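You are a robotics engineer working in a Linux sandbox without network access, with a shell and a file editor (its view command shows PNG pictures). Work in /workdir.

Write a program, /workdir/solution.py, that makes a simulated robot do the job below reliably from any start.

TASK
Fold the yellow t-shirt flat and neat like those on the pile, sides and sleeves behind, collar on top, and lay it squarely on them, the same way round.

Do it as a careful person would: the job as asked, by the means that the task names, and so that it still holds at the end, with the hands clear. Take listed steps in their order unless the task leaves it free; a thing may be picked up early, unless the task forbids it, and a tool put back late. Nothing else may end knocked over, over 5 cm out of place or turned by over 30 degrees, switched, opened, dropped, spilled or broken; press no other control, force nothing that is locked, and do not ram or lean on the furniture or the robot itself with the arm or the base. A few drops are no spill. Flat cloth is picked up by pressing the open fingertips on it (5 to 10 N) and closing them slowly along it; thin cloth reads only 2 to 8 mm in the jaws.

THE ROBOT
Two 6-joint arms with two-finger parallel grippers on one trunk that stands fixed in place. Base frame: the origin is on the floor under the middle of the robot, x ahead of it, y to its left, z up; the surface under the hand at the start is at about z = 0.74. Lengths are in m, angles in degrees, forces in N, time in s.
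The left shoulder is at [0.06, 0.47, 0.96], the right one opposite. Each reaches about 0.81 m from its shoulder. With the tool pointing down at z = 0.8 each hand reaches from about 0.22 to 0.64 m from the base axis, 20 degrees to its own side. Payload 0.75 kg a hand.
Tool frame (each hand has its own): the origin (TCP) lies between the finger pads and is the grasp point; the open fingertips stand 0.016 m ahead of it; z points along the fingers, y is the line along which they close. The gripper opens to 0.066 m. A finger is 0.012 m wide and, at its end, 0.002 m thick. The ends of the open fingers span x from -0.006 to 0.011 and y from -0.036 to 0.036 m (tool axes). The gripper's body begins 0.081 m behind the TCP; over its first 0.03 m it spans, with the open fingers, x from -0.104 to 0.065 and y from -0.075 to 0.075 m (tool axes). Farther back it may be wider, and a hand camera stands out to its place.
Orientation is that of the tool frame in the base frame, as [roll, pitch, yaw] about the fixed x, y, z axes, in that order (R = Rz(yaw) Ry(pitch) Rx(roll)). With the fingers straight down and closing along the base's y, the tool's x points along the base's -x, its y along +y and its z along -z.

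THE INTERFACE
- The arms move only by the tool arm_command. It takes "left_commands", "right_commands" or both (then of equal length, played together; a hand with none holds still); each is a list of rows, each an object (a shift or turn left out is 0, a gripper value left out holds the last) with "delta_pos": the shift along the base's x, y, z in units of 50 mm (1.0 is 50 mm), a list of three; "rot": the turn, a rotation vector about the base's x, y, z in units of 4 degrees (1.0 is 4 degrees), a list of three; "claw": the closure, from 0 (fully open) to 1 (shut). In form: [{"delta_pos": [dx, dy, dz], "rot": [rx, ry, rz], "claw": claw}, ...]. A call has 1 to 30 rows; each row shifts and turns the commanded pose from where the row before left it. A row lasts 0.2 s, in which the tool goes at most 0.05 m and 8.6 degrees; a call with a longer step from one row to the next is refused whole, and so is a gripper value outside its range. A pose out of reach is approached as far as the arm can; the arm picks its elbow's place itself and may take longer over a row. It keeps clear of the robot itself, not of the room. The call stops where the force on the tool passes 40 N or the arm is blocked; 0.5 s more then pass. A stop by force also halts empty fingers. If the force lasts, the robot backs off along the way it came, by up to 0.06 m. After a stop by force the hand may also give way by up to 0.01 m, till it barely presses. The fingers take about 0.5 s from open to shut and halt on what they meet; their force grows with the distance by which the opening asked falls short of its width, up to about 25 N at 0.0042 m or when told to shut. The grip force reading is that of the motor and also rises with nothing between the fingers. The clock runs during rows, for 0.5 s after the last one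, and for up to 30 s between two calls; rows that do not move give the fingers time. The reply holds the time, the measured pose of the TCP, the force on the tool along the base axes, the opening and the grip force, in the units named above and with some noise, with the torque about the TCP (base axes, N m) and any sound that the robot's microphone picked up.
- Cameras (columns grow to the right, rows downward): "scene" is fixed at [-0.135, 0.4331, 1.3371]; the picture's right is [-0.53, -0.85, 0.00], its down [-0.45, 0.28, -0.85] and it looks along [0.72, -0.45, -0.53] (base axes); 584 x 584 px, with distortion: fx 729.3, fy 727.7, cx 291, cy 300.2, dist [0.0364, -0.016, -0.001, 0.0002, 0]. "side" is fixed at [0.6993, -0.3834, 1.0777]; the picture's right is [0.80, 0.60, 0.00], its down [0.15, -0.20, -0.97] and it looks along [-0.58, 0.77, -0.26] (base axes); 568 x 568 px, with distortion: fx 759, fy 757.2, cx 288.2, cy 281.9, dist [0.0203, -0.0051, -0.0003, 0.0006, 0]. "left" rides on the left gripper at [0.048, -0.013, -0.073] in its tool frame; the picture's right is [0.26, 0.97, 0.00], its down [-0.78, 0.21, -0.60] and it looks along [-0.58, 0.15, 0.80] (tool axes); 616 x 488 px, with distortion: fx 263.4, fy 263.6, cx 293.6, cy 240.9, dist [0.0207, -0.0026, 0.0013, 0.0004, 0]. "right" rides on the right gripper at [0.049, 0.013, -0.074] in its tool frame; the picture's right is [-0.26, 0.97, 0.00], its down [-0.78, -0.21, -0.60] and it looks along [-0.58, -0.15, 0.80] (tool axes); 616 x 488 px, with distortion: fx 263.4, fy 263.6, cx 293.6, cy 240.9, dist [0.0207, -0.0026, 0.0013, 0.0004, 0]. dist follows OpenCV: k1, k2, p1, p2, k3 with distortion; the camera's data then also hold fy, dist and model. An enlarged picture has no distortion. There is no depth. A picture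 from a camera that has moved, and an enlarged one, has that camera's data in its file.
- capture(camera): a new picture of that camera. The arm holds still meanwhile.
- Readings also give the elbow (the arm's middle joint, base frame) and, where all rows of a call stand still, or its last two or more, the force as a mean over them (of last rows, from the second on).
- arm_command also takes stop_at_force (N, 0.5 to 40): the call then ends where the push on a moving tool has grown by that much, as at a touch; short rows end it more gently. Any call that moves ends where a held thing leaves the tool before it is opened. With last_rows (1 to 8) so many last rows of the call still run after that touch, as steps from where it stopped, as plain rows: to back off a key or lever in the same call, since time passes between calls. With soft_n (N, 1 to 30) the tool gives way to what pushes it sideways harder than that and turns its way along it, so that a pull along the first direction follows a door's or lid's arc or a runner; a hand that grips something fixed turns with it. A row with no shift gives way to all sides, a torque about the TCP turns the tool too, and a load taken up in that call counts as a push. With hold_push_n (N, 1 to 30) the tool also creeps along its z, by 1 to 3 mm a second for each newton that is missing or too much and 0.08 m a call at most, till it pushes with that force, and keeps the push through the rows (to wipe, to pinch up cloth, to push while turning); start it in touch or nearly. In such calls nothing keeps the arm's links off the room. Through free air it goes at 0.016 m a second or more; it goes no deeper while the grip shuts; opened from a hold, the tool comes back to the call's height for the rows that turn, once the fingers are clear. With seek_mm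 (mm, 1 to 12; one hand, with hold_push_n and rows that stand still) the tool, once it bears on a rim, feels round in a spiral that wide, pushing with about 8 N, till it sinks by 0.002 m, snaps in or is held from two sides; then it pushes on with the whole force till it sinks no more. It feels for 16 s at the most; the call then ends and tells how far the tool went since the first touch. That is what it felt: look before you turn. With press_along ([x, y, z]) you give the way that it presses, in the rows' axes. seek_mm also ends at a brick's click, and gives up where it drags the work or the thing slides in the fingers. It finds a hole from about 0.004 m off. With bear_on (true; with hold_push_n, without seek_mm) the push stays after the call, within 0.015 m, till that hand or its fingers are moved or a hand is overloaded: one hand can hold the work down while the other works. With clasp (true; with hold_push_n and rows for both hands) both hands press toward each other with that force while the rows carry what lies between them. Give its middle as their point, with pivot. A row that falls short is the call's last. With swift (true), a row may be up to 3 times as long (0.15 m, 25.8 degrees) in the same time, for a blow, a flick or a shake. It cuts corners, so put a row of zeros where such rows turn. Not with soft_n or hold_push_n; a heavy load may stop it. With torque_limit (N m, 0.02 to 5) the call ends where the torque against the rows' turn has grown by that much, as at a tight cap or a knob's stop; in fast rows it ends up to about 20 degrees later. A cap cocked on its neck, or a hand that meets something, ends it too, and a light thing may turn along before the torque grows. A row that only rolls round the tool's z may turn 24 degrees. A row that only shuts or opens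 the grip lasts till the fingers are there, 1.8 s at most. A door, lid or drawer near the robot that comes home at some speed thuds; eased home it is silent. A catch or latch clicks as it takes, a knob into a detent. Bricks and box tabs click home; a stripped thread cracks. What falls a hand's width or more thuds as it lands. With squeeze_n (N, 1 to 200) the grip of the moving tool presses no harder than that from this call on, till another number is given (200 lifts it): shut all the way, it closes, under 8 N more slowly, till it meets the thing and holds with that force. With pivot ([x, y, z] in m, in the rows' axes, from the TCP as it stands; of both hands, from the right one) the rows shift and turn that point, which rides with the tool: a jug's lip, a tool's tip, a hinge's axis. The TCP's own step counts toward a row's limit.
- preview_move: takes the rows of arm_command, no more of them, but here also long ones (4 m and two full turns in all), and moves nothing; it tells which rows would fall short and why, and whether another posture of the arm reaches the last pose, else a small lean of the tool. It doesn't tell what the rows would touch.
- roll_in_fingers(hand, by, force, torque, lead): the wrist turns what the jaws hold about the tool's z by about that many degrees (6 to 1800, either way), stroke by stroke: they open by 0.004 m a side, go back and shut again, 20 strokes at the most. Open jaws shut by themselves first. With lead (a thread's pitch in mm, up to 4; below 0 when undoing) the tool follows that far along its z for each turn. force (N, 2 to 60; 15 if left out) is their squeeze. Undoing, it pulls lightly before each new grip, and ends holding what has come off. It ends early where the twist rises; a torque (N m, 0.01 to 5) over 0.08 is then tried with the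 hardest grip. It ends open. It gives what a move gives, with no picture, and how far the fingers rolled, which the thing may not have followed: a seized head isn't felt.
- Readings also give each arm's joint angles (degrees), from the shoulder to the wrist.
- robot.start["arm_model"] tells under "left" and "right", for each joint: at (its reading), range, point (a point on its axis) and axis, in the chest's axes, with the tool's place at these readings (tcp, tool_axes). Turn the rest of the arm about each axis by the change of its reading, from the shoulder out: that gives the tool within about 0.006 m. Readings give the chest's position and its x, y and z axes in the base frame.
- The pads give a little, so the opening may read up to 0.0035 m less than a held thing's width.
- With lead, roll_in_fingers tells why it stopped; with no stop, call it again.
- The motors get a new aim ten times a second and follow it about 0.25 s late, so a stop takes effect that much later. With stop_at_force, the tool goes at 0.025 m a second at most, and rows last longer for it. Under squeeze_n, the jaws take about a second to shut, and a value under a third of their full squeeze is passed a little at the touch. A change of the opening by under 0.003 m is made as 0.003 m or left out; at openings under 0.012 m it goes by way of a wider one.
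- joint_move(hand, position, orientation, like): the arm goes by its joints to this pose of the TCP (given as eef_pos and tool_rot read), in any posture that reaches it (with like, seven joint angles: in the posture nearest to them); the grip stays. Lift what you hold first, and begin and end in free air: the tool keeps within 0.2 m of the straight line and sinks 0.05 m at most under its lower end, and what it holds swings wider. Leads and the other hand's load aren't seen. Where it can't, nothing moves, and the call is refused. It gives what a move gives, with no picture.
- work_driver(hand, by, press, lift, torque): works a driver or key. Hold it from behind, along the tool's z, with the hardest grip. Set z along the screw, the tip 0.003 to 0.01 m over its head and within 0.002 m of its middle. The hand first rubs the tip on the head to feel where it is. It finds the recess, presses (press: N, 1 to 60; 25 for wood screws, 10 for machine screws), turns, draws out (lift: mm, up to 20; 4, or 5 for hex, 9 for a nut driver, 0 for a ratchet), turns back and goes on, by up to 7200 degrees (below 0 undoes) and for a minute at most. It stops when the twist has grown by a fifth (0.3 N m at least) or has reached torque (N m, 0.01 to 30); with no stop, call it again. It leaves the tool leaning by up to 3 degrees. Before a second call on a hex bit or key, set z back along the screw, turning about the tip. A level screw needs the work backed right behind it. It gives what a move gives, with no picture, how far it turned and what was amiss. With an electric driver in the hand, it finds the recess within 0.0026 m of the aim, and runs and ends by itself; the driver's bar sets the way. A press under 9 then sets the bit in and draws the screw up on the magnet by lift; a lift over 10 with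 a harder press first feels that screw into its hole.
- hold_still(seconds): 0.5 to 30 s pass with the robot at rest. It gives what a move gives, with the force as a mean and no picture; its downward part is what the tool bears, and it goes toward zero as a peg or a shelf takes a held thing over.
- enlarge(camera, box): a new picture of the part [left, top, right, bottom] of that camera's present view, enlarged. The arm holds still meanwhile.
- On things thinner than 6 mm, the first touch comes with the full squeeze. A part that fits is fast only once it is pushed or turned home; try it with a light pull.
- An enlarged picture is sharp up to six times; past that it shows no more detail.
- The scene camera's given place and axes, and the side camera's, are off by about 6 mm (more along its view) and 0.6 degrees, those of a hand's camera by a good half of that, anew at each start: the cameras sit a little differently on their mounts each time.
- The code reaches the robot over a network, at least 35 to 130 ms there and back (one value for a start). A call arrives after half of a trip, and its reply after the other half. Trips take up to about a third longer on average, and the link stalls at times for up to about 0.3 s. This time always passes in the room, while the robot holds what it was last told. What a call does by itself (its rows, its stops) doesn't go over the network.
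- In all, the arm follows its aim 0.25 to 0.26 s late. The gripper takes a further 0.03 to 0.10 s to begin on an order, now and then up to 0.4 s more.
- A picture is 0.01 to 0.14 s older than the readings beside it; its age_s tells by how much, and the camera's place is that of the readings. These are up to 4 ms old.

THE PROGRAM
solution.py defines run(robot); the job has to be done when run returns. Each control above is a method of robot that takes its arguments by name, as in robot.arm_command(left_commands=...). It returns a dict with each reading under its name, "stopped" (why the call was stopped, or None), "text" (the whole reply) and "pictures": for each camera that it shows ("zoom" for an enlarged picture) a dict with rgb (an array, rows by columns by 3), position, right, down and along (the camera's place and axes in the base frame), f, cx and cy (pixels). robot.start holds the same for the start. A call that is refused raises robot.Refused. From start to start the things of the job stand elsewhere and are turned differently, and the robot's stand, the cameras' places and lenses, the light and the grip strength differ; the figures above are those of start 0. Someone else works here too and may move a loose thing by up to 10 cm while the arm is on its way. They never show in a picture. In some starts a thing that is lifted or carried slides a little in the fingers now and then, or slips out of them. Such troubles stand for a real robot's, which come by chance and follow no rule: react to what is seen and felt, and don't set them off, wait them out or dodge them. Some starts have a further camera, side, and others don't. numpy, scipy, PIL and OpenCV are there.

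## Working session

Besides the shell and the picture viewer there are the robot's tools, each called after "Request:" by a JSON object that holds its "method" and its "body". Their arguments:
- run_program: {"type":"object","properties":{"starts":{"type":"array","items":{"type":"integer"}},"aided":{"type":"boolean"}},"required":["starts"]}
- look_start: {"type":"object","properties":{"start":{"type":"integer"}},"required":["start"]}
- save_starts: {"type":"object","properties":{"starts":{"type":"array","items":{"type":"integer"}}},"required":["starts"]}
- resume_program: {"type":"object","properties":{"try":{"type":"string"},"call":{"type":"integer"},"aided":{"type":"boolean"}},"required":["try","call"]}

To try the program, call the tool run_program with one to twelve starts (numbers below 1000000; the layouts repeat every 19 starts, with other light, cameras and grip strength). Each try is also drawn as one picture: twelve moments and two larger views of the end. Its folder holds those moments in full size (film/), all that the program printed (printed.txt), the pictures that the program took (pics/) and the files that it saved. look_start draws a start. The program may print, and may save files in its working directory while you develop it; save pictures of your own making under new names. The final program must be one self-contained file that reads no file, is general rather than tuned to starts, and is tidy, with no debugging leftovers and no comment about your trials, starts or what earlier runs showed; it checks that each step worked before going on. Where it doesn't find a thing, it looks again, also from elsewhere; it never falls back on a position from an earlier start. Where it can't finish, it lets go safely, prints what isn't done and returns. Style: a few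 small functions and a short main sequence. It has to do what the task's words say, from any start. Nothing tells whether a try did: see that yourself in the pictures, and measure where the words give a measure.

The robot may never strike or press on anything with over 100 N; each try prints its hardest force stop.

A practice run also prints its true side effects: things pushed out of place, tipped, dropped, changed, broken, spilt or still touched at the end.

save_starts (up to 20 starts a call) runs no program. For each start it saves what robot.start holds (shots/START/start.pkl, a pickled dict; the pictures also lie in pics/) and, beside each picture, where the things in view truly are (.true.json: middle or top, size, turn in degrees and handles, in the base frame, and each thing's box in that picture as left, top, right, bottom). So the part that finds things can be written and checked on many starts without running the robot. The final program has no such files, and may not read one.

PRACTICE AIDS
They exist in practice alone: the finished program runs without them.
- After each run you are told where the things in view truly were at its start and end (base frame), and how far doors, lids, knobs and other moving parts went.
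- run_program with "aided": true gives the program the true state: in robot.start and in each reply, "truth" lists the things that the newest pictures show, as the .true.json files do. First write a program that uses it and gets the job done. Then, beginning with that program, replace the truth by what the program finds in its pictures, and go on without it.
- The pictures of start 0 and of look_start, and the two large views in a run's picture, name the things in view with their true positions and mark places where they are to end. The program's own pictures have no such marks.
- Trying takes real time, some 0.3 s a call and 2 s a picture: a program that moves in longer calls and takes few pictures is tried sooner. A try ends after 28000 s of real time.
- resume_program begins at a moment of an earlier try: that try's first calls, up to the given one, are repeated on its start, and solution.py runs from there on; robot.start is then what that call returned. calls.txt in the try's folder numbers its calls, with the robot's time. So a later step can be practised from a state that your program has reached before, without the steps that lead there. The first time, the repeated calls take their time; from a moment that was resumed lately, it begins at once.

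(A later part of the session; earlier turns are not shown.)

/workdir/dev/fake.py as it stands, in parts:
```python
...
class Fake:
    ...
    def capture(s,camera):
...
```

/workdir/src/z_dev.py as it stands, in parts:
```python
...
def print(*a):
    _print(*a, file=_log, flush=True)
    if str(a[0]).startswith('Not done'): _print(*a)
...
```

Request:
{"method": "run_program", "body": {"starts": [219,220,221,222,223,224,225,226,227,228,229,230]}}

```text
start 219: the program ran to its end; ended at 210 s after 180 calls; force stops 0; side effects: none; picture: runs/068_start219/film.png
truly, at the start (base frame, m): yellow t-shirt middle [0.424, 0.115, 0.742], its own corners (two of the hem, then the upper outer ends) [[0.181, 0.265, 0.742], [0.205, -0.067, 0.742], [0.557, -0.128, 0.743], [0.521, 0.375, 0.743]], the middle of its top edge [0.626, 0.13, 0.742], 100% lying open; folded red t-shirt middle [0.33, -0.399, 0.771], turned -86.0 degrees; folded teal t-shirt middle [0.331, -0.394, 0.75], turned -89.0 degrees
truly, at the end (base frame, m): yellow t-shirt middle [0.304, -0.416, 0.793], its own corners (two of the hem, then the upper outer ends) [[0.392, -0.406, 0.783], [0.412, -0.448, 0.783], [0.328, -0.374, 0.793], [0.326, -0.447, 0.782]], the middle of its top edge [0.417, -0.404, 0.783], 28% lying open; folded red t-shirt middle [0.329, -0.412, 0.771], turned -90.0 degrees; folded teal t-shirt middle [0.329, -0.412, 0.75], turned -90.0 degrees

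start 220: the program ran to its end; ended at 226 s after 184 calls; force stops 0; side effects: none; picture: runs/068_start220/film.png
truly, at the start (base frame, m): yellow t-shirt middle [0.497, 0.162, 0.742], its own corners (two of the hem, then the upper outer ends) [[0.273, 0.337, 0.742], [0.259, 0.005, 0.742], [0.602, -0.095, 0.743], [0.622, 0.409, 0.743]], the middle of its top edge [0.7, 0.153, 0.742], 100% lying open; folded red t-shirt middle [0.43, -0.306, 0.771], turned -72.0 degrees; folded teal t-shirt middle [0.428, -0.3, 0.75], turned -75.0 degrees
truly, at the end (base frame, m): yellow t-shirt middle [0.413, -0.302, 0.793], its own corners (two of the hem, then the upper outer ends) [[0.494, -0.265, 0.783], [0.513, -0.304, 0.783], [0.446, -0.254, 0.796], [0.453, -0.339, 0.782]], the middle of its top edge [0.518, -0.263, 0.783], 29% lying open; folded red t-shirt middle [0.426, -0.301, 0.771], turned -74.0 degrees; folded teal t-shirt middle [0.425, -0.298, 0.75], turned -74.0 degrees

start 221: the program ran to its end; ended at 236 s after 185 calls; force stops 0; side effects: none; picture: runs/068_start221/film.png
truly, at the start (base frame, m): yellow t-shirt middle [0.414, -0.043, 0.742], its own corners (two of the hem, then the upper outer ends) [[0.186, 0.128, 0.742], [0.179, -0.205, 0.742], [0.524, -0.298, 0.743], [0.534, 0.207, 0.743]], the middle of its top edge [0.617, -0.047, 0.742], 100% lying open; folded red t-shirt middle [0.433, -0.473, 0.771], turned -66.0 degrees; folded teal t-shirt middle [0.43, -0.472, 0.75], turned -68.0 degrees
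truly, at the end (base frame, m): yellow t-shirt middle [0.431, -0.47, 0.792], its own corners (two of the hem, then the upper outer ends) [[0.506, -0.433, 0.783], [0.534, -0.469, 0.783], [0.447, -0.422, 0.791], [0.474, -0.498, 0.783]], the middle of its top edge [0.545, -0.445, 0.784], 29% lying open; folded red t-shirt middle [0.45, -0.467, 0.771], turned -72.0 degrees; folded teal t-shirt middle [0.448, -0.463, 0.75], turned -74.0 degrees

start 222: the program ran to its end; ended at 232 s after 192 calls; force stops 0; side effects: none; picture: runs/068_start222/film.png
truly, at the start (base frame, m): yellow t-shirt middle [0.442, -0.027, 0.742], its own corners (two of the hem, then the upper outer ends) [[0.217, 0.148, 0.742], [0.204, -0.185, 0.742], [0.547, -0.284, 0.743], [0.567, 0.22, 0.743]], the middle of its top edge [0.645, -0.035, 0.742], 100% lying open; folded red t-shirt middle [0.425, -0.459, 0.771], turned -99.0 degrees; folded teal t-shirt middle [0.423, -0.46, 0.75], turned -102.0 degrees
truly, at the end (base frame, m): yellow t-shirt middle [0.409, -0.458, 0.792], its own corners (two of the hem, then the upper outer ends) [[0.494, -0.447, 0.783], [0.501, -0.487, 0.783], [0.449, -0.417, 0.791], [0.432, -0.504, 0.783]], the middle of its top edge [0.527, -0.461, 0.783], 29% lying open; folded red t-shirt middle [0.419, -0.462, 0.771], turned -93.0 degrees; folded teal t-shirt middle [0.42, -0.462, 0.75], turned -94.0 degrees

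start 223: the program ran to its end; ended at 276 s after 237 calls; force stops 0; side effects: none; picture: runs/068_start223/film.png
truly, at the start (base frame, m): yellow t-shirt middle [0.443, 0.045, 0.742], its own corners (two of the hem, then the upper outer ends) [[0.223, 0.226, 0.742], [0.202, -0.106, 0.742], [0.542, -0.214, 0.743], [0.574, 0.29, 0.743]], the middle of its top edge [0.646, 0.033, 0.742], 100% lying open; folded red t-shirt middle [0.423, -0.443, 0.771], turned -114.0 degrees; folded teal t-shirt middle [0.421, -0.434, 0.75], turned -117.0 degrees
truly, at the end (base frame, m): yellow t-shirt middle [0.415, -0.439, 0.793], its own corners (two of the hem, then the upper outer ends) [[0.503, -0.46, 0.783], [0.506, -0.498, 0.783], [0.47, -0.409, 0.791], [0.408, -0.485, 0.782]], the middle of its top edge [0.523, -0.474, 0.784], 28% lying open; folded red t-shirt middle [0.425, -0.443, 0.771], turned -110.0 degrees; folded teal t-shirt middle [0.429, -0.449, 0.75], turned -110.0 degrees

start 224: the program ran to its end; ended at 253 s after 220 calls; force stops 0; side effects: none; picture: runs/068_start224/film.png
truly, at the start (base frame, m): yellow t-shirt middle [0.47, -0.056, 0.742], its own corners (two of the hem, then the upper outer ends) [[0.194, 0.017, 0.742], [0.313, -0.294, 0.742], [0.667, -0.25, 0.743], [0.486, 0.221, 0.743]], the middle of its top edge [0.659, 0.017, 0.742], 100% lying open; folded red t-shirt middle [0.5, -0.512, 0.771], turned -97.0 degrees; folded teal t-shirt middle [0.498, -0.514, 0.75], turned -99.0 degrees
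truly, at the end (base frame, m): yellow t-shirt middle [0.482, -0.521, 0.793], its own corners (two of the hem, then the upper outer ends) [[0.584, -0.518, 0.783], [0.581, -0.553, 0.783], [0.504, -0.487, 0.791], [0.514, -0.567, 0.782]], the middle of its top edge [0.593, -0.529, 0.795], 27% lying open; folded red t-shirt middle [0.492, -0.52, 0.771], turned -95.0 degrees; folded teal t-shirt middle [0.492, -0.522, 0.75], turned -95.0 degrees

start 225: the program ran to its end; ended at 220 s after 192 calls; force stops 0; side effects: none; picture: runs/068_start225/film.png
truly, at the start (base frame, m): yellow t-shirt middle [0.464, -0.076, 0.742], its own corners (two of the hem, then the upper outer ends) [[0.248, 0.11, 0.742], [0.219, -0.222, 0.742], [0.557, -0.337, 0.743], [0.6, 0.166, 0.743]], the middle of its top edge [0.666, -0.093, 0.742], 100% lying open; folded red t-shirt middle [0.445, -0.492, 0.771], turned -79.0 degrees; folded teal t-shirt middle [0.445, -0.482, 0.75], turned -81.0 degrees
truly, at the end (base frame, m): yellow t-shirt middle [0.421, -0.513, 0.793], its own corners (two of the hem, then the upper outer ends) [[0.526, -0.473, 0.783], [0.528, -0.508, 0.783], [0.44, -0.456, 0.791], [0.443, -0.548, 0.782]], the middle of its top edge [0.524, -0.502, 0.793], 27% lying open; folded red t-shirt middle [0.436, -0.509, 0.771], turned -82.0 degrees; folded teal t-shirt middle [0.438, -0.503, 0.75], turned -82.0 degrees

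start 226: the program ran to its end; ended at 257 s after 213 calls; force stops 0; side effects: none; picture: runs/068_start226/film.png
truly, at the start (base frame, m): yellow t-shirt middle [0.469, 0.026, 0.742], its own corners (two of the hem, then the upper outer ends) [[0.316, 0.268, 0.742], [0.192, -0.041, 0.742], [0.48, -0.25, 0.743], [0.67, 0.217, 0.743]], the middle of its top edge [0.657, -0.05, 0.742], 100% lying open; folded red t-shirt middle [0.502, -0.394, 0.771], turned -76.0 degrees; folded teal t-shirt middle [0.501, -0.385, 0.75], turned -79.0 degrees
truly, at the end (base frame, m): yellow t-shirt middle [0.493, -0.394, 0.793], its own corners (two of the hem, then the upper outer ends) [[0.578, -0.337, 0.783], [0.583, -0.39, 0.783], [0.522, -0.357, 0.792], [0.528, -0.427, 0.783]], the middle of its top edge [0.601, -0.364, 0.787], 29% lying open; folded red t-shirt middle [0.5, -0.388, 0.771], turned -75.0 degrees; folded teal t-shirt middle [0.499, -0.383, 0.75], turned -76.0 degrees

start 227: the program ran to its end; ended at 314 s after 273 calls; force stops 0; side effects: none; picture: runs/068_start227/film.png
truly, at the start (base frame, m): yellow t-shirt middle [0.468, 0.099, 0.742], its own corners (two of the hem, then the upper outer ends) [[0.227, 0.251, 0.742], [0.247, -0.081, 0.742], [0.598, -0.145, 0.743], [0.566, 0.358, 0.743]], the middle of its top edge [0.671, 0.112, 0.742], 100% lying open
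truly, at the end (base frame, m): yellow t-shirt middle [0.555, -0.339, 0.793], its own corners (two of the hem, then the upper outer ends) [[0.642, -0.365, 0.783], [0.63, -0.396, 0.783], [0.596, -0.304, 0.791], [0.574, -0.388, 0.782]], the middle of its top edge [0.655, -0.392, 0.783], 29% lying open; folded red t-shirt middle [0.558, -0.342, 0.771], turned -114.0 degrees; folded teal t-shirt middle [0.556, -0.345, 0.75], turned -114.0 degrees

start 228: the program ran to its end; ended at 247 s after 215 calls; force stops 1, the hardest at 40 N; side effects: none; picture: runs/068_start228/film.png
truly, at the start (base frame, m): yellow t-shirt middle [0.449, 0.12, 0.742], its own corners (two of the hem, then the upper outer ends) [[0.229, 0.302, 0.742], [0.207, -0.03, 0.742], [0.547, -0.139, 0.743], [0.58, 0.365, 0.743]], the middle of its top edge [0.652, 0.107, 0.742], 100% lying open; folded red t-shirt middle [0.517, -0.366, 0.771], turned -92.0 degrees; folded teal t-shirt middle [0.515, -0.365, 0.75], turned -95.0 degrees
truly, at the end (base frame, m): yellow t-shirt middle [0.505, -0.356, 0.793], its own corners (two of the hem, then the upper outer ends) [[0.591, -0.326, 0.783], [0.603, -0.382, 0.783], [0.54, -0.313, 0.797], [0.532, -0.392, 0.782]], the middle of its top edge [0.621, -0.348, 0.783], 29% lying open; folded red t-shirt middle [0.51, -0.355, 0.771], turned -86.0 degrees; folded teal t-shirt middle [0.514, -0.352, 0.75], turned -88.0 degrees

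start 229: the program ran to its end; ended at 237 s after 209 calls; force stops 0; side effects: none; picture: runs/068_start229/film.png
truly, at the start (base frame, m): yellow t-shirt middle [0.471, 0.036, 0.742], its own corners (two of the hem, then the upper outer ends) [[0.315, 0.274, 0.742], [0.195, -0.036, 0.742], [0.487, -0.241, 0.743], [0.669, 0.23, 0.743]], the middle of its top edge [0.66, -0.038, 0.742], 100% lying open; folded red t-shirt middle [0.488, -0.464, 0.771], turned -95.0 degrees; folded teal t-shirt middle [0.486, -0.466, 0.75], turned -98.0 degrees
truly, at the end (base frame, m): yellow t-shirt middle [0.482, -0.462, 0.792], its own corners (two of the hem, then the upper outer ends) [[0.587, -0.44, 0.783], [0.572, -0.486, 0.783], [0.526, -0.436, 0.791], [0.506, -0.511, 0.783]], the middle of its top edge [0.593, -0.464, 0.786], 29% lying open; folded red t-shirt middle [0.483, -0.46, 0.771], turned -95.0 degrees; folded teal t-shirt middle [0.484, -0.463, 0.75], turned -95.0 degrees

start 230: the program ran to its end; ended at 247 s after 205 calls; force stops 0; side effects: none; picture: runs/068_start230/film.png
truly, at the start (base frame, m): yellow t-shirt middle [0.457, -0.081, 0.742], its own corners (two of the hem, then the upper outer ends) [[0.254, 0.119, 0.742], [0.203, -0.21, 0.742], [0.532, -0.348, 0.743], [0.609, 0.151, 0.743]], the middle of its top edge [0.657, -0.112, 0.742], 100% lying open; folded red t-shirt middle [0.334, -0.563, 0.771], turned -84.0 degrees; folded teal t-shirt middle [0.335, -0.556, 0.75], turned -86.0 degrees
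truly, at the end (base frame, m): yellow t-shirt middle [0.351, -0.551, 0.792], its own corners (two of the hem, then the upper outer ends) [[0.442, -0.542, 0.783], [0.44, -0.574, 0.783], [0.374, -0.511, 0.791], [0.394, -0.588, 0.783]], the middle of its top edge [0.465, -0.562, 0.783], 29% lying open; folded red t-shirt middle [0.355, -0.549, 0.771], turned -92.0 degrees; folded teal t-shirt middle [0.355, -0.551, 0.75], turned -93.0 degrees
```

```bash
cd /workdir; python dev/top.py 068 0; for d in runs/068_*/; do echo "$d: $(cat $d/printed.txt)"; done
```

```text
runs/068_start219/: 
runs/068_start220/: 
runs/068_start221/: 
runs/068_start222/: 
runs/068_start223/: 
runs/068_start224/: 
runs/068_start225/: 
runs/068_start226/: 
runs/068_start227/: 
runs/068_start228/: 
runs/068_start229/: 
runs/068_start230/: 
```

View /workdir/pics/m.png

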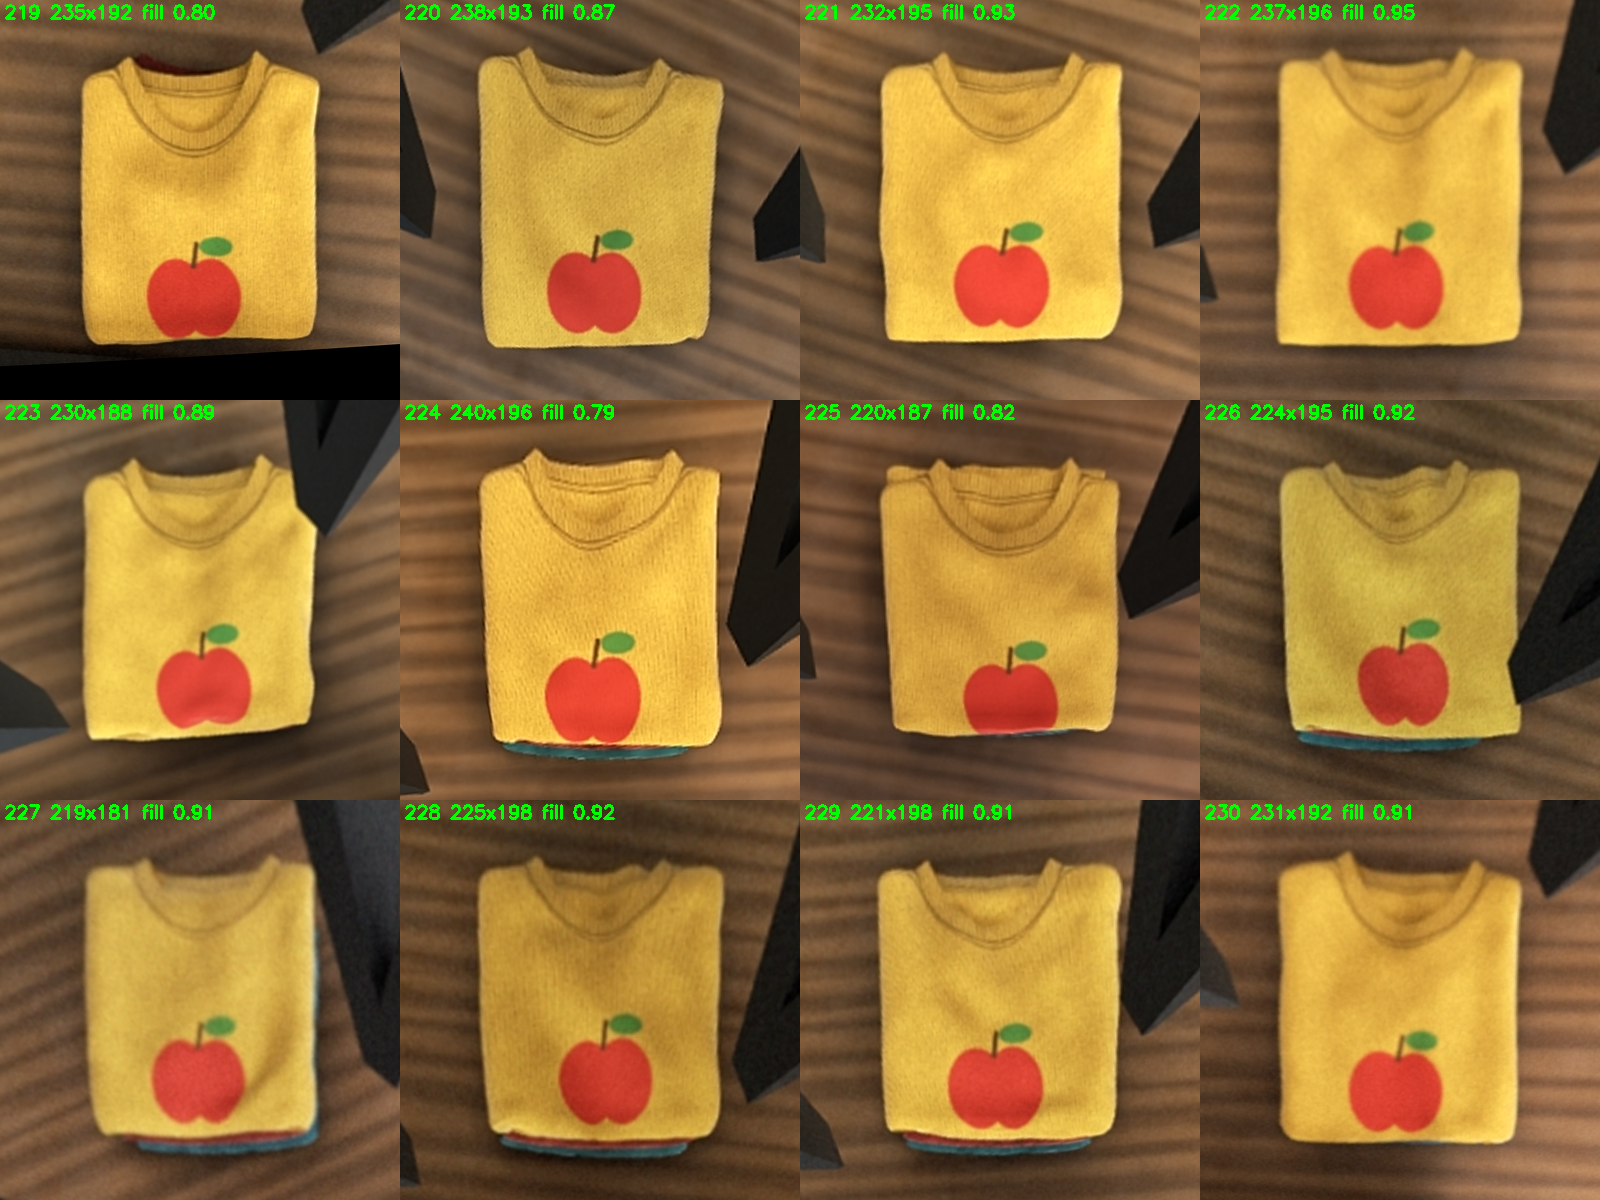

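```bash
cd /workdir; ls runs/068_start228 runs/068_start228/film; ls runs/068_start228/pics | tr '\n' ' '; grep -n -i stop runs/068_start228/calls.txt; awk '{printf "%s:%s:%s ", $1,$2,substr($4,1,3)}' runs/068_start228/calls.txt; echo; cat dev/edges.py
```

```text
runs/068_start228:
calls.txt
film
film.png
pics
printed.txt
solution.py

runs/068_start228/film:
00_0s.png
01_22s.png
02_41s.png
03_58s.png
04_73s.png
05_90s.png
06_107s.png
07_128s.png
08_155s.png
09_187s.png
10_223s.png
11_247s.png
000_left.json 000_left.png 000_right.json 000_right.png 000_scene.json 000_scene.png 000_side.json 000_side.png 002_left.json 002_left.png 003_right.json 003_right.png 005_left.json 005_left.png 006_right.json 006_right.png 008_left.json 008_left.png 009_right.json 009_right.png 012_left.json 012_left.png 013_right.json 013_right.png 015_left.json 015_left.png 016_right.json 016_right.png 034_left.json 034_left.png 035_right.json 035_right.png 037_left.json 037_left.png 038_right.json 038_right.png 040_left.json 040_left.png 041_right.json 041_right.png 044_left.json 044_left.png 045_right.json 045_right.png 056_left.json 056_left.png 057_right.json 057_right.png 060_left.json 060_left.png 061_right.json 061_right.png 063_left.json 063_left.png 064_right.json 064_right.png 068_right.json 068_right.png 070_right.json 070_right.png 072_right.json 072_right.png 075_right.json 075_right.png 091_right.json 091_right.png 094_right.json 094_right.png 096_right.json 096_right.png 098_right.json 098_right.png 118_right.json 118_right.png 120_right.json 120_right.png 122_right.json 122_right.png 126_left.json 126_left.png 129_left.json 129_left.png 130_right.json 130_right.png 133_left.json 133_left.png 134_right.json 134_right.png 136_left.json 136_left.png 137_right.json 137_right.png 139_left.json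 139_left.png 140_right.json 140_right.png 159_right.json 159_right.png 161_right.json 161_right.png 163_right.json 163_right.png 167_right.json 167_right.png 169_right.json 169_right.png 171_right.json 171_right.png 173_right.json 173_right.png 175_right.json 175_right.png 177_right.json 177_right.png 181_left.json 181_left.png 198_right.json 198_right.png 200_right.json 200_right.png 202_right.json 202_right.png 204_right.json 204_right.png 220_right.json 220_right.png 222_right.json 222_right.png 224_right.json 224_right.png 226_right.json 226_right.png 241_right.json 241_right.png 243_right.json 243_right.png 245_right.json 245_right.png 1:1.6:arm 2:1.6:cap 3:1.8:cap 4:3.1:arm 5:3.2:cap 6:3.3:cap 7:4.5:arm 8:4.5:cap 9:4.6:cap 10:7.3:arm 11:7.3:cap 12:7.4:cap 13:10.1:arm 14:10.2:cap 15:10.3:cap 16:11.5:arm 17:12.2:arm 18:13.0:arm 19:14.4:arm 20:15.3:arm 21:16.3:arm 22:21.9:arm 23:23.9:arm 24:26.4:arm 25:29.8:arm 26:30.8:arm 27:32.4:arm 28:35.4:arm 29:35.5:cap 30:35.6:cap 31:37.0:arm 32:37.1:cap 33:37.2:cap 34:38.4:arm 35:38.4:cap 36:38.5:cap 37:40.9:arm 38:40.9:cap 39:41.0:cap 40:42.2:arm 41:43.1:arm 42:44.5:arm 43:45.5:arm 44:46.5:arm 45:52.0:arm 46:53.2:arm 47:56.6:arm 48:56.6:cap 49:56.7:cap 50:57.9:arm 51:58.0:cap 52:58.1:cap 53:59.4:arm 54:59.5:cap 55:59.6:cap 56:61.7:arm 57:62.9:arm 58:63.0:cap 59:64.2:arm 60:64.2:cap 61:65.4:arm 62:65.5:cap 63:68.1:arm 64:68.2:cap 65:69.4:arm 66:70.2:arm 67:71.5:arm 68:72.5:arm 69:73.5:arm 70:74.6:arm 71:75.5:arm 72:76.7:arm 73:77.8:arm 74:79.0:arm 75:79.8:arm 76:81.1:arm 77:83.1:arm 78:83.2:cap 79:84.5:arm 80:84.5:cap 81:85.7:arm 82:85.8:cap 83:89.0:arm 84:89.1:cap 85:90.3:arm 86:91.6:arm 87:92.6:arm 88:93.6:arm 89:94.5:arm 90:95.5:arm 91:96.3:arm 92:97.4:arm 93:98.6:arm 94:99.8:arm 95:100.9:arm 96:102.1:arm 97:103.3:arm 98:104.6:arm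 99:107.0:arm 100:107.1:cap 101:108.5:arm 102:108.5:cap 103:109.7:arm 104:109.8:cap 105:111.8:arm 106:114.6:arm 107:114.6:cap 108:117.2:arm 109:119.4:arm 110:119.5:cap 111:119.6:cap 112:121.0:arm 113:121.0:cap 114:121.1:cap 115:122.3:arm 116:122.4:cap 117:122.5:cap 118:126.6:arm 119:126.7:cap 120:126.8:cap 121:128.0:arm 122:128.7:arm 123:129.5:arm 124:130.9:arm 125:131.8:arm 126:137.4:arm 127:142.2:arm 128:145.4:arm 129:147.9:arm 130:149.0:arm 131:150.3:arm 132:151.8:arm 133:154.8:arm 134:157.0:arm 135:157.1:cap 136:158.2:arm 137:158.3:cap 138:159.7:arm 139:159.8:cap 140:166.4:arm 141:168.4:arm 142:168.4:cap 143:169.9:arm 144:170.0:cap 145:171.2:arm 146:171.2:cap 147:172.3:arm 148:172.3:cap 149:173.5:arm 150:173.6:cap 151:175.0:arm 152:175.1:cap 153:177.3:arm 154:180.9:arm 155:181.0:cap 156:182.2:arm 157:182.9:arm 158:183.7:arm 159:185.0:arm 160:186.0:arm 161:187.0:arm 162:187.8:arm 163:188.9:arm 164:190.1:arm 165:190.9:arm 166:191.6:arm 167:192.6:arm 168:196.6:arm 169:198.4:arm 170:198.4:cap 171:199.6:arm 172:199.7:cap 173:201.1:arm 174:201.1:cap 175:205.4:arm 176:205.5:cap 177:206.7:arm 178:207.5:arm 179:208.8:arm 180:209.8:arm 181:210.8:arm 182:211.5:arm 183:212.7:arm 184:213.9:arm 185:215.1:arm 186:216.2:arm 187:217.4:arm 188:218.8:arm 189:222.5:arm 190:222.6:cap 191:223.8:arm 192:223.9:cap 193:225.1:arm 194:225.1:cap 195:227.8:arm 196:227.8:cap 197:229.1:arm 198:230.5:arm 199:231.4:arm 200:232.8:arm 201:233.7:arm 202:234.7:arm 203:235.4:arm 204:236.8:arm 205:237.9:arm 206:239.1:arm 207:239.8:arm 208:241.2:arm 209:243.2:arm 210:243.3:cap 211:244.4:arm 212:244.5:cap 213:245.7:arm 214:245.8:cap 215:247.2:arm 
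import sys,glob,re,numpy as np
def loc(p,h,q): c,s=np.cos(np.radians(h)),np.sin(np.radians(h)); d=np.subtract(q[:2],p[:2]); return np.array([c*d[0]+s*d[1],-s*d[0]+c*d[1]])
for a in sys.argv[1:]:
  R=[]
  for r in sorted(glob.glob('/workdir/runs/'+a+'_*'),key=lambda p:int(p.split('start')[1])):
    T=open(r+'/log.txt').read()
    if ' on pile' not in T: continue
    x,b=T.split(' on pile',1); P=eval(re.search(r'PILE (.*)',b)[1]); F=[eval(f)[0] for f in re.findall(r'FULL (.*)',b)]
    o=[int(r.split('start')[1])]
    for t in F:
        C=1000*np.array([loc(*P[0],c) for c in t['corners']]); o+=[-C[:,0].min()-114.5, 1000*loc(*P[0],t['neck'])[0]-114.5]
    pile=[float(v) for v in re.findall(r' pile: shirt=\((.*)\)',x)[-1].split()]; e=1000*loc(*P[0],pile)
    off=[1000*np.array(eval(m)) for m in re.findall(r'offset: at=(\S+)',b)]; L=1000*float(re.findall(r'result: .*length=(\S+)',b)[1])
    fit=re.findall(r'leftsees: fit=(\S+)',x); fold=1000*float(re.findall(r' half: .*fold=(\S+)',x)[-1])
    R.append(o+[*e,off[0][0],off[1][0],L,off[1][0]+e[0]+L/2-114.5,-(off[1][0]+e[0])+L/2-114.5,1000*eval(fit[-1])[0] if fit else 0,fold])
  np.set_printoptions(precision=0,suppress=True,linewidth=200); print('start near neck | after pat near neck | pile err u v | seen u0 u1 L | far near | left u, fold'); R=np.array(R); print(R); print(R.mean(0),R.std(0))
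```

View /workdir/runs/068_start228/film.png

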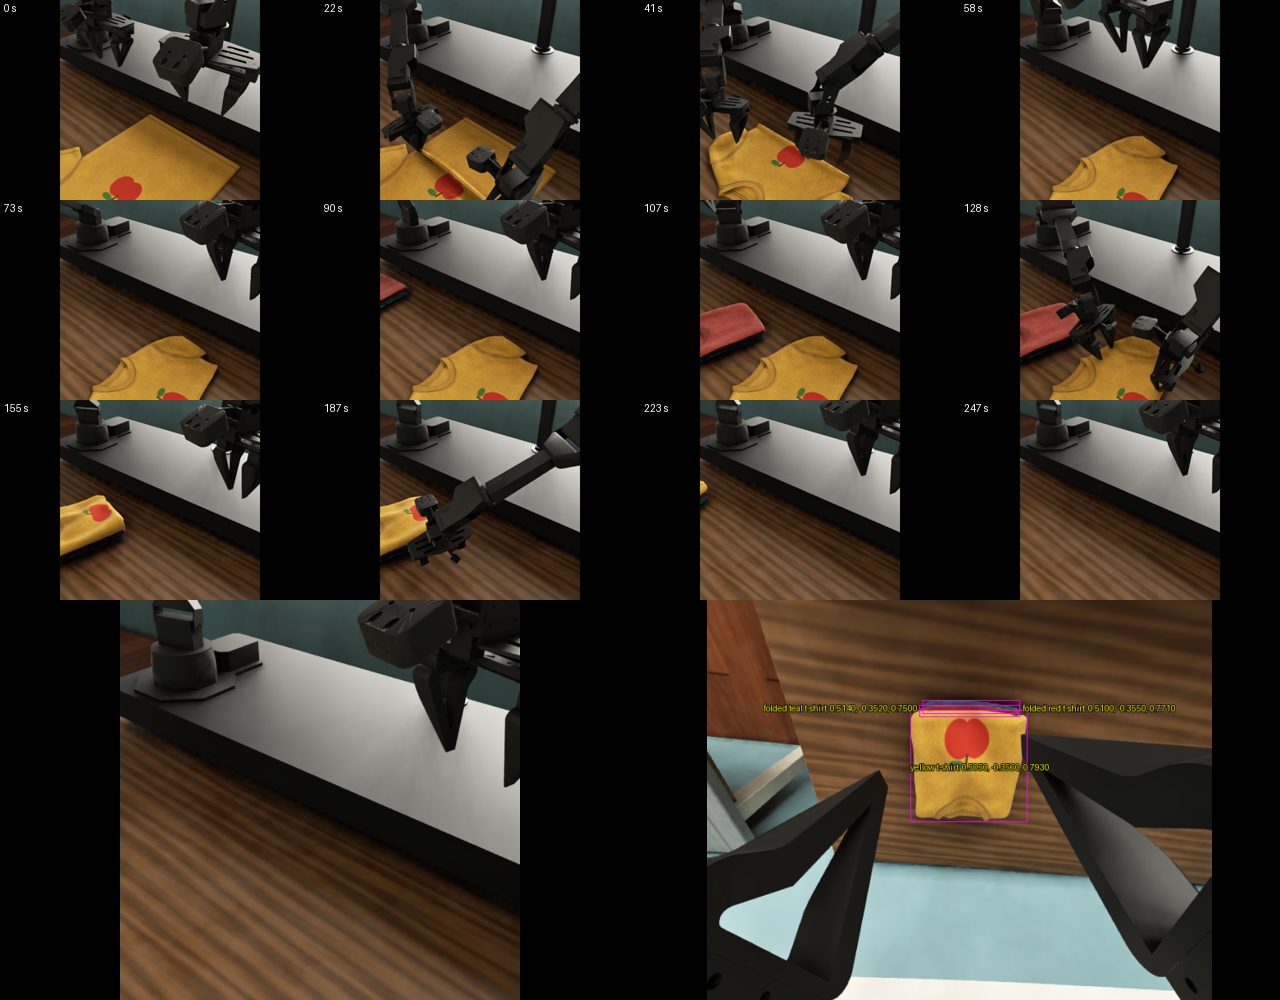

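```bash
cd /workdir; cat > solution.py <<'E'
import cv2, numpy as np
def run(robot):
    s = robot.start
    print(s["text"][:1800])
    for t in s.get("truth", []): print({k: t[k] for k in t if k in ("name", "centre", "yaw", "top_z")})
    for cam in ("scene", "side", "left"):
        try: r = robot.capture(camera=cam)
        except robot.Refused as e: print(e)
E
```

```text
(no output)
```

Request:
{"method": "resume_program", "body": {"try": "068_start228", "call": 165, "aided": true}}

```text
start 228: the program ran to its end; ended at 191 s after 3 calls; force stops 0; side effects: vt pile was pushed out of place; picture: runs/069_start228/film.png
truly, at the start (base frame, m): yellow t-shirt middle [0.449, 0.12, 0.742], its own corners (two of the hem, then the upper outer ends) [[0.229, 0.302, 0.742], [0.207, -0.03, 0.742], [0.547, -0.139, 0.743], [0.58, 0.365, 0.743]], the middle of its top edge [0.652, 0.107, 0.742], 100% lying open; folded red t-shirt middle [0.517, -0.366, 0.771], turned -92.0 degrees; folded teal t-shirt middle [0.515, -0.365, 0.75], turned -95.0 degrees
truly, at the end (base frame, m): yellow t-shirt middle [0.407, -0.171, 0.793], its own corners (two of the hem, then the upper outer ends) [[0.496, -0.148, 0.783], [0.503, -0.205, 0.783], [0.446, -0.131, 0.797], [0.431, -0.209, 0.782]], the middle of its top edge [0.524, -0.173, 0.783], 30% lying open; folded red t-shirt middle [0.412, -0.17, 0.771], turned -91.0 degrees; folded teal t-shirt middle [0.421, -0.174, 0.75], turned -93.0 degrees
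t: 190.9
left_eef_pos: [0.3451, -0.0587, 0.7571]
left_tool_rot: [177.5, 26.0, 81.7]
left_wrist_force: [5.6, -9.4, 0.0]
left_torque: [-0.2, -0.23, -0.17]
left_grip_width: 0.0661
left_finger_force: 0.1
left_joint angles: [56.8, 52.2, 0.0, 70.2, 24.3, 38.6, -57.5]
left_elbow: [0.21, 0.2409, 1.0972]
right_eef_pos: [0.3592, -0.4026, 1.0591]
right_tool_rot: [177.9, -0.9, -159.4]
right_wrist_force: [3.1, 1.4, 0.5]
right_torque: [0.03, 0.08, -0.02]
right_grip_width: 0.0661
right_finger_force: 0.0
right_joint angles: [11.5, -9.2, 0.0, 100.5, 1.9, 89.9, -9.2]
right_elbow: [0.0709, -0.4682, 1.2659]
left joints allow a turn about the tool's z of: [110.0, -230.0]
chest position: [-0.0, -0.0, 0.9601]
chest axes: [[1.0, 0.0, 0.0], [0.0, 1.0, 0.0], [0.0, 0.0, 1.0]]
{'name': 'yellow t-shirt', 'centre': [0.407, -0.171, 0.793], 'top_z': 0.812}
{'name': 'folded red t-shirt', 'centre': [0.412, -0.17, 0.771], 'yaw': -91.0}
{'name': 'folded teal t-shirt', 'centre': [0.421, -0.174, 0.75], 'yaw': -93.0}
```

```bash
cd /workdir; cp src/final_068.py solution.py; md5sum solution.py; grep -h -o "again: .*" runs/0[4-6]*/log.txt | sed 's/:$//' | cut -c1-80 | sed 's/row [0-9]*/row N/' | sort | uniq -c | sort -rn; ls runs/0[4-6]*/log.txt | wc -l; grep -l -E "has been moved|slipped" runs/*/log.txt
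```

```text
d0536d3644271669842bc58f550dba88  solution.py
     10 again: the yellow t-shirt doesn't lie open and flat
      7 again: the yellow t-shirt doesn't lie flat and folded in half
      7 again: stopped in row N (left hand): the force on the tool passed its limit at 4
      6 again: the cloth slipped from the fingers
      4 again: the red t-shirt isn't in full view
      2 again: the yellow t-shirt doesn't lie squarely on the pile
      1 again: the yellow t-shirt has been moved
      1 again: stopped in row N (right hand): the arm was blocked (hand on the other arm
174
runs/026_start17/log.txt
runs/026_start4/log.txt
runs/026_start8/log.txt
runs/030_start13/log.txt
runs/045_start0/log.txt
runs/045_start1/log.txt
runs/045_start2/log.txt
runs/045_start3/log.txt
runs/045_start4/log.txt
runs/045_start5/log.txt
```

Request:
{"method": "run_program", "body": {"starts": [231,232,233,234,235,236,237,239,246,247,258,262]}}

```text
start 231: the program ran to its end; ended at 261 s after 210 calls; force stops 0; side effects: none; picture: runs/070_start231/film.png
truly, at the start (base frame, m): yellow t-shirt middle [0.473, 0.047, 0.742], its own corners (two of the hem, then the upper outer ends) [[0.234, 0.202, 0.742], [0.25, -0.13, 0.742], [0.6, -0.199, 0.743], [0.575, 0.305, 0.743]], the middle of its top edge [0.676, 0.057, 0.742], 100% lying open; folded red t-shirt middle [0.419, -0.474, 0.771], turned -108.0 degrees; folded teal t-shirt middle [0.417, -0.47, 0.75], turned -110.0 degrees
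truly, at the end (base frame, m): yellow t-shirt middle [0.404, -0.478, 0.792], its own corners (two of the hem, then the upper outer ends) [[0.509, -0.48, 0.783], [0.487, -0.538, 0.783], [0.434, -0.442, 0.791], [0.439, -0.528, 0.783]], the middle of its top edge [0.508, -0.519, 0.784], 29% lying open; folded red t-shirt middle [0.409, -0.477, 0.771], turned -106.0 degrees; folded teal t-shirt middle [0.41, -0.479, 0.75], turned -106.0 degrees

start 232: the program ran to its end; ended at 243 s after 205 calls; force stops 0; side effects: none; picture: runs/070_start232/film.png
truly, at the start (base frame, m): yellow t-shirt middle [0.452, 0.077, 0.742], its own corners (two of the hem, then the upper outer ends) [[0.234, 0.26, 0.742], [0.209, -0.072, 0.742], [0.548, -0.184, 0.743], [0.585, 0.32, 0.743]], the middle of its top edge [0.654, 0.061, 0.742], 100% lying open; folded red t-shirt middle [0.516, -0.344, 0.771], turned -63.0 degrees; folded teal t-shirt middle [0.512, -0.345, 0.75], turned -66.0 degrees
truly, at the end (base frame, m): yellow t-shirt middle [0.517, -0.343, 0.792], its own corners (two of the hem, then the upper outer ends) [[0.59, -0.28, 0.783], [0.606, -0.321, 0.783], [0.53, -0.307, 0.791], [0.558, -0.358, 0.782]], the middle of its top edge [0.622, -0.295, 0.783], 30% lying open; folded red t-shirt middle [0.53, -0.328, 0.771], turned -67.0 degrees; folded teal t-shirt middle [0.529, -0.332, 0.75], turned -67.0 degrees

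start 233: the program ran to its end; ended at 252 s after 214 calls; force stops 0; side effects: none; picture: runs/070_start233/film.png
truly, at the start (base frame, m): yellow t-shirt middle [0.461, -0.064, 0.742], its own corners (two of the hem, then the upper outer ends) [[0.253, 0.131, 0.742], [0.21, -0.199, 0.742], [0.542, -0.329, 0.743], [0.607, 0.171, 0.743]], the middle of its top edge [0.662, -0.09, 0.742], 100% lying open; folded red t-shirt middle [0.525, -0.506, 0.771], turned -81.0 degrees; folded teal t-shirt middle [0.524, -0.498, 0.75], turned -84.0 degrees
truly, at the end (base frame, m): yellow t-shirt middle [0.507, -0.487, 0.792], its own corners (two of the hem, then the upper outer ends) [[0.582, -0.45, 0.783], [0.592, -0.5, 0.787], [0.556, -0.444, 0.791], [0.529, -0.525, 0.782]], the middle of its top edge [0.624, -0.456, 0.783], 30% lying open; folded red t-shirt middle [0.521, -0.487, 0.771], turned -81.0 degrees; folded teal t-shirt middle [0.519, -0.479, 0.75], turned -81.0 degrees

start 234: the program ran to its end; ended at 263 s after 222 calls; force stops 1, the hardest at 40 N; side effects: none; picture: runs/070_start234/film.png
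truly, at the start (base frame, m): yellow t-shirt middle [0.447, -0.054, 0.742], its own corners (two of the hem, then the upper outer ends) [[0.211, 0.105, 0.742], [0.221, -0.228, 0.742], [0.57, -0.303, 0.743], [0.554, 0.202, 0.743]], the middle of its top edge [0.65, -0.048, 0.742], 100% lying open; folded red t-shirt middle [0.458, -0.489, 0.771], turned -108.0 degrees; folded teal t-shirt middle [0.457, -0.484, 0.75], turned -111.0 degrees
truly, at the end (base frame, m): yellow t-shirt middle [0.441, -0.489, 0.792], its own corners (two of the hem, then the upper outer ends) [[0.539, -0.48, 0.783], [0.536, -0.54, 0.783], [0.488, -0.469, 0.789], [0.439, -0.525, 0.782]], the middle of its top edge [0.551, -0.514, 0.785], 29% lying open; folded red t-shirt middle [0.459, -0.49, 0.771], turned -107.0 degrees; folded teal t-shirt middle [0.464, -0.49, 0.75], turned -108.0 degrees

start 235: the program ran to its end; ended at 201 s after 170 calls; force stops 0; side effects: none; picture: runs/070_start235/film.png
truly, at the start (base frame, m): yellow t-shirt middle [0.467, 0.075, 0.742], its own corners (two of the hem, then the upper outer ends) [[0.277, 0.289, 0.742], [0.205, -0.036, 0.742], [0.524, -0.196, 0.743], [0.634, 0.297, 0.743]], the middle of its top edge [0.665, 0.031, 0.742], 100% lying open; folded red t-shirt middle [0.358, -0.321, 0.771], turned -85.0 degrees; folded teal t-shirt middle [0.358, -0.315, 0.75], turned -88.0 degrees
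truly, at the end (base frame, m): yellow t-shirt middle [0.358, -0.319, 0.792], its own corners (two of the hem, then the upper outer ends) [[0.454, -0.288, 0.783], [0.452, -0.345, 0.783], [0.389, -0.276, 0.791], [0.398, -0.354, 0.782]], the middle of its top edge [0.471, -0.324, 0.783], 29% lying open; folded red t-shirt middle [0.361, -0.318, 0.771], turned -89.0 degrees; folded teal t-shirt middle [0.362, -0.317, 0.75], turned -90.0 degrees

start 236: the program ran to its end; ended at 228 s after 191 calls; force stops 0; side effects: none; picture: runs/070_start236/film.png
truly, at the start (base frame, m): yellow t-shirt middle [0.465, 0.096, 0.742], its own corners (two of the hem, then the upper outer ends) [[0.242, 0.273, 0.742], [0.226, -0.059, 0.742], [0.567, -0.162, 0.743], [0.592, 0.342, 0.743]], the middle of its top edge [0.668, 0.086, 0.742], 100% lying open; folded red t-shirt middle [0.384, -0.378, 0.771], turned -58.0 degrees; folded teal t-shirt middle [0.379, -0.379, 0.75], turned -61.0 degrees
truly, at the end (base frame, m): yellow t-shirt middle [0.392, -0.369, 0.792], its own corners (two of the hem, then the upper outer ends) [[0.46, -0.32, 0.783], [0.503, -0.372, 0.783], [0.409, -0.316, 0.791], [0.436, -0.392, 0.783]], the middle of its top edge [0.498, -0.324, 0.783], 29% lying open; folded red t-shirt middle [0.401, -0.363, 0.771], turned -67.0 degrees; folded teal t-shirt middle [0.4, -0.365, 0.75], turned -68.0 degrees

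start 237: the program ran to its end; ended at 226 s after 195 calls; force stops 0; side effects: none; picture: runs/070_start237/film.png
truly, at the start (base frame, m): yellow t-shirt middle [0.438, -0.007, 0.742], its own corners (two of the hem, then the upper outer ends) [[0.207, 0.16, 0.742], [0.206, -0.173, 0.742], [0.552, -0.26, 0.743], [0.553, 0.245, 0.743]], the middle of its top edge [0.641, -0.008, 0.742], 100% lying open
truly, at the end (base frame, m): yellow t-shirt middle [0.425, -0.487, 0.792], its own corners (two of the hem, then the upper outer ends) [[0.513, -0.451, 0.783], [0.531, -0.498, 0.783], [0.448, -0.438, 0.791], [0.452, -0.517, 0.783]], the middle of its top edge [0.54, -0.477, 0.789], 29% lying open; folded red t-shirt middle [0.439, -0.485, 0.771], turned -82.0 degrees; folded teal t-shirt middle [0.441, -0.478, 0.75], turned -83.0 degrees

start 239: the program ran to its end; ended at 225 s after 186 calls; force stops 0; side effects: none; picture: runs/070_start239/film.png
truly, at the start (base frame, m): yellow t-shirt middle [0.497, 0.162, 0.742], its own corners (two of the hem, then the upper outer ends) [[0.273, 0.337, 0.742], [0.259, 0.005, 0.742], [0.602, -0.095, 0.743], [0.622, 0.409, 0.743]], the middle of its top edge [0.7, 0.153, 0.742], 100% lying open; folded red t-shirt middle [0.43, -0.306, 0.771], turned -72.0 degrees; folded teal t-shirt middle [0.428, -0.3, 0.75], turned -75.0 degrees
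truly, at the end (base frame, m): yellow t-shirt middle [0.401, -0.306, 0.793], its own corners (two of the hem, then the upper outer ends) [[0.484, -0.262, 0.783], [0.503, -0.3, 0.783], [0.424, -0.248, 0.791], [0.42, -0.331, 0.783]], the middle of its top edge [0.506, -0.263, 0.786], 28% lying open; folded red t-shirt middle [0.424, -0.3, 0.771], turned -74.0 degrees; folded teal t-shirt middle [0.424, -0.297, 0.75], turned -74.0 degrees

start 246: the program ran to its end; ended at 306 s after 265 calls; force stops 0; side effects: none; picture: runs/070_start246/film.png
truly, at the start (base frame, m): yellow t-shirt middle [0.468, 0.099, 0.742], its own corners (two of the hem, then the upper outer ends) [[0.227, 0.251, 0.742], [0.247, -0.081, 0.742], [0.598, -0.145, 0.743], [0.566, 0.358, 0.743]], the middle of its top edge [0.671, 0.112, 0.742], 100% lying open; folded red t-shirt middle [0.563, -0.354, 0.771], turned -114.0 degrees; folded teal t-shirt middle [0.561, -0.345, 0.75], turned -117.0 degrees
truly, at the end (base frame, m): yellow t-shirt middle [0.549, -0.338, 0.793], its own corners (two of the hem, then the upper outer ends) [[0.633, -0.365, 0.783], [0.617, -0.404, 0.783], [0.596, -0.316, 0.794], [0.555, -0.382, 0.782]], the middle of its top edge [0.658, -0.384, 0.783], 29% lying open; folded red t-shirt middle [0.554, -0.342, 0.771], turned -114.0 degrees; folded teal t-shirt middle [0.553, -0.345, 0.75], turned -114.0 degrees

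start 247: the program ran to its end; ended at 243 s after 216 calls; force stops 0; side effects: none; picture: runs/070_start247/film.png
truly, at the start (base frame, m): yellow t-shirt middle [0.449, 0.121, 0.742], its own corners (two of the hem, then the upper outer ends) [[0.229, 0.302, 0.742], [0.207, -0.03, 0.742], [0.547, -0.139, 0.743], [0.58, 0.365, 0.743]], the middle of its top edge [0.652, 0.107, 0.742], 100% lying open
truly, at the end (base frame, m): yellow t-shirt middle [0.513, -0.356, 0.793], its own corners (two of the hem, then the upper outer ends) [[0.606, -0.327, 0.783], [0.614, -0.377, 0.783], [0.549, -0.313, 0.793], [0.539, -0.393, 0.783]], the middle of its top edge [0.624, -0.359, 0.786], 28% lying open; folded red t-shirt middle [0.514, -0.357, 0.771], turned -89.0 degrees; folded teal t-shirt middle [0.518, -0.357, 0.75], turned -90.0 degrees

start 258: the program ran to its end; ended at 209 s after 181 calls; force stops 0; side effects: none; picture: runs/070_start258/film.png
truly, at the start (base frame, m): yellow t-shirt middle [0.497, 0.162, 0.742], its own corners (two of the hem, then the upper outer ends) [[0.272, 0.337, 0.742], [0.259, 0.005, 0.742], [0.602, -0.095, 0.743], [0.622, 0.409, 0.743]], the middle of its top edge [0.7, 0.154, 0.742], 100% lying open; folded red t-shirt middle [0.43, -0.306, 0.771], turned -72.0 degrees; folded teal t-shirt middle [0.428, -0.3, 0.75], turned -75.0 degrees
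truly, at the end (base frame, m): yellow t-shirt middle [0.407, -0.307, 0.792], its own corners (two of the hem, then the upper outer ends) [[0.486, -0.264, 0.783], [0.498, -0.295, 0.783], [0.424, -0.25, 0.791], [0.452, -0.345, 0.783]], the middle of its top edge [0.518, -0.267, 0.783], 29% lying open; folded red t-shirt middle [0.425, -0.299, 0.771], turned -74.0 degrees; folded teal t-shirt middle [0.423, -0.298, 0.75], turned -74.0 degrees

start 262: the program ran to its end; ended at 271 s after 222 calls; force stops 0; side effects: none; picture: runs/070_start262/film.png
truly, at the start (base frame, m): yellow t-shirt middle [0.47, -0.056, 0.742], its own corners (two of the hem, then the upper outer ends) [[0.194, 0.017, 0.742], [0.313, -0.294, 0.742], [0.667, -0.251, 0.743], [0.486, 0.221, 0.743]], the middle of its top edge [0.659, 0.017, 0.742], 100% lying open; folded red t-shirt middle [0.5, -0.512, 0.771], turned -97.0 degrees; folded teal t-shirt middle [0.498, -0.514, 0.75], turned -99.0 degrees
truly, at the end (base frame, m): yellow t-shirt middle [0.485, -0.52, 0.793], its own corners (two of the hem, then the upper outer ends) [[0.581, -0.518, 0.783], [0.587, -0.561, 0.783], [0.494, -0.477, 0.791], [0.525, -0.566, 0.783]], the middle of its top edge [0.597, -0.531, 0.787], 29% lying open; folded red t-shirt middle [0.493, -0.518, 0.771], turned -95.0 degrees; folded teal t-shirt middle [0.493, -0.52, 0.75], turned -95.0 degrees
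```

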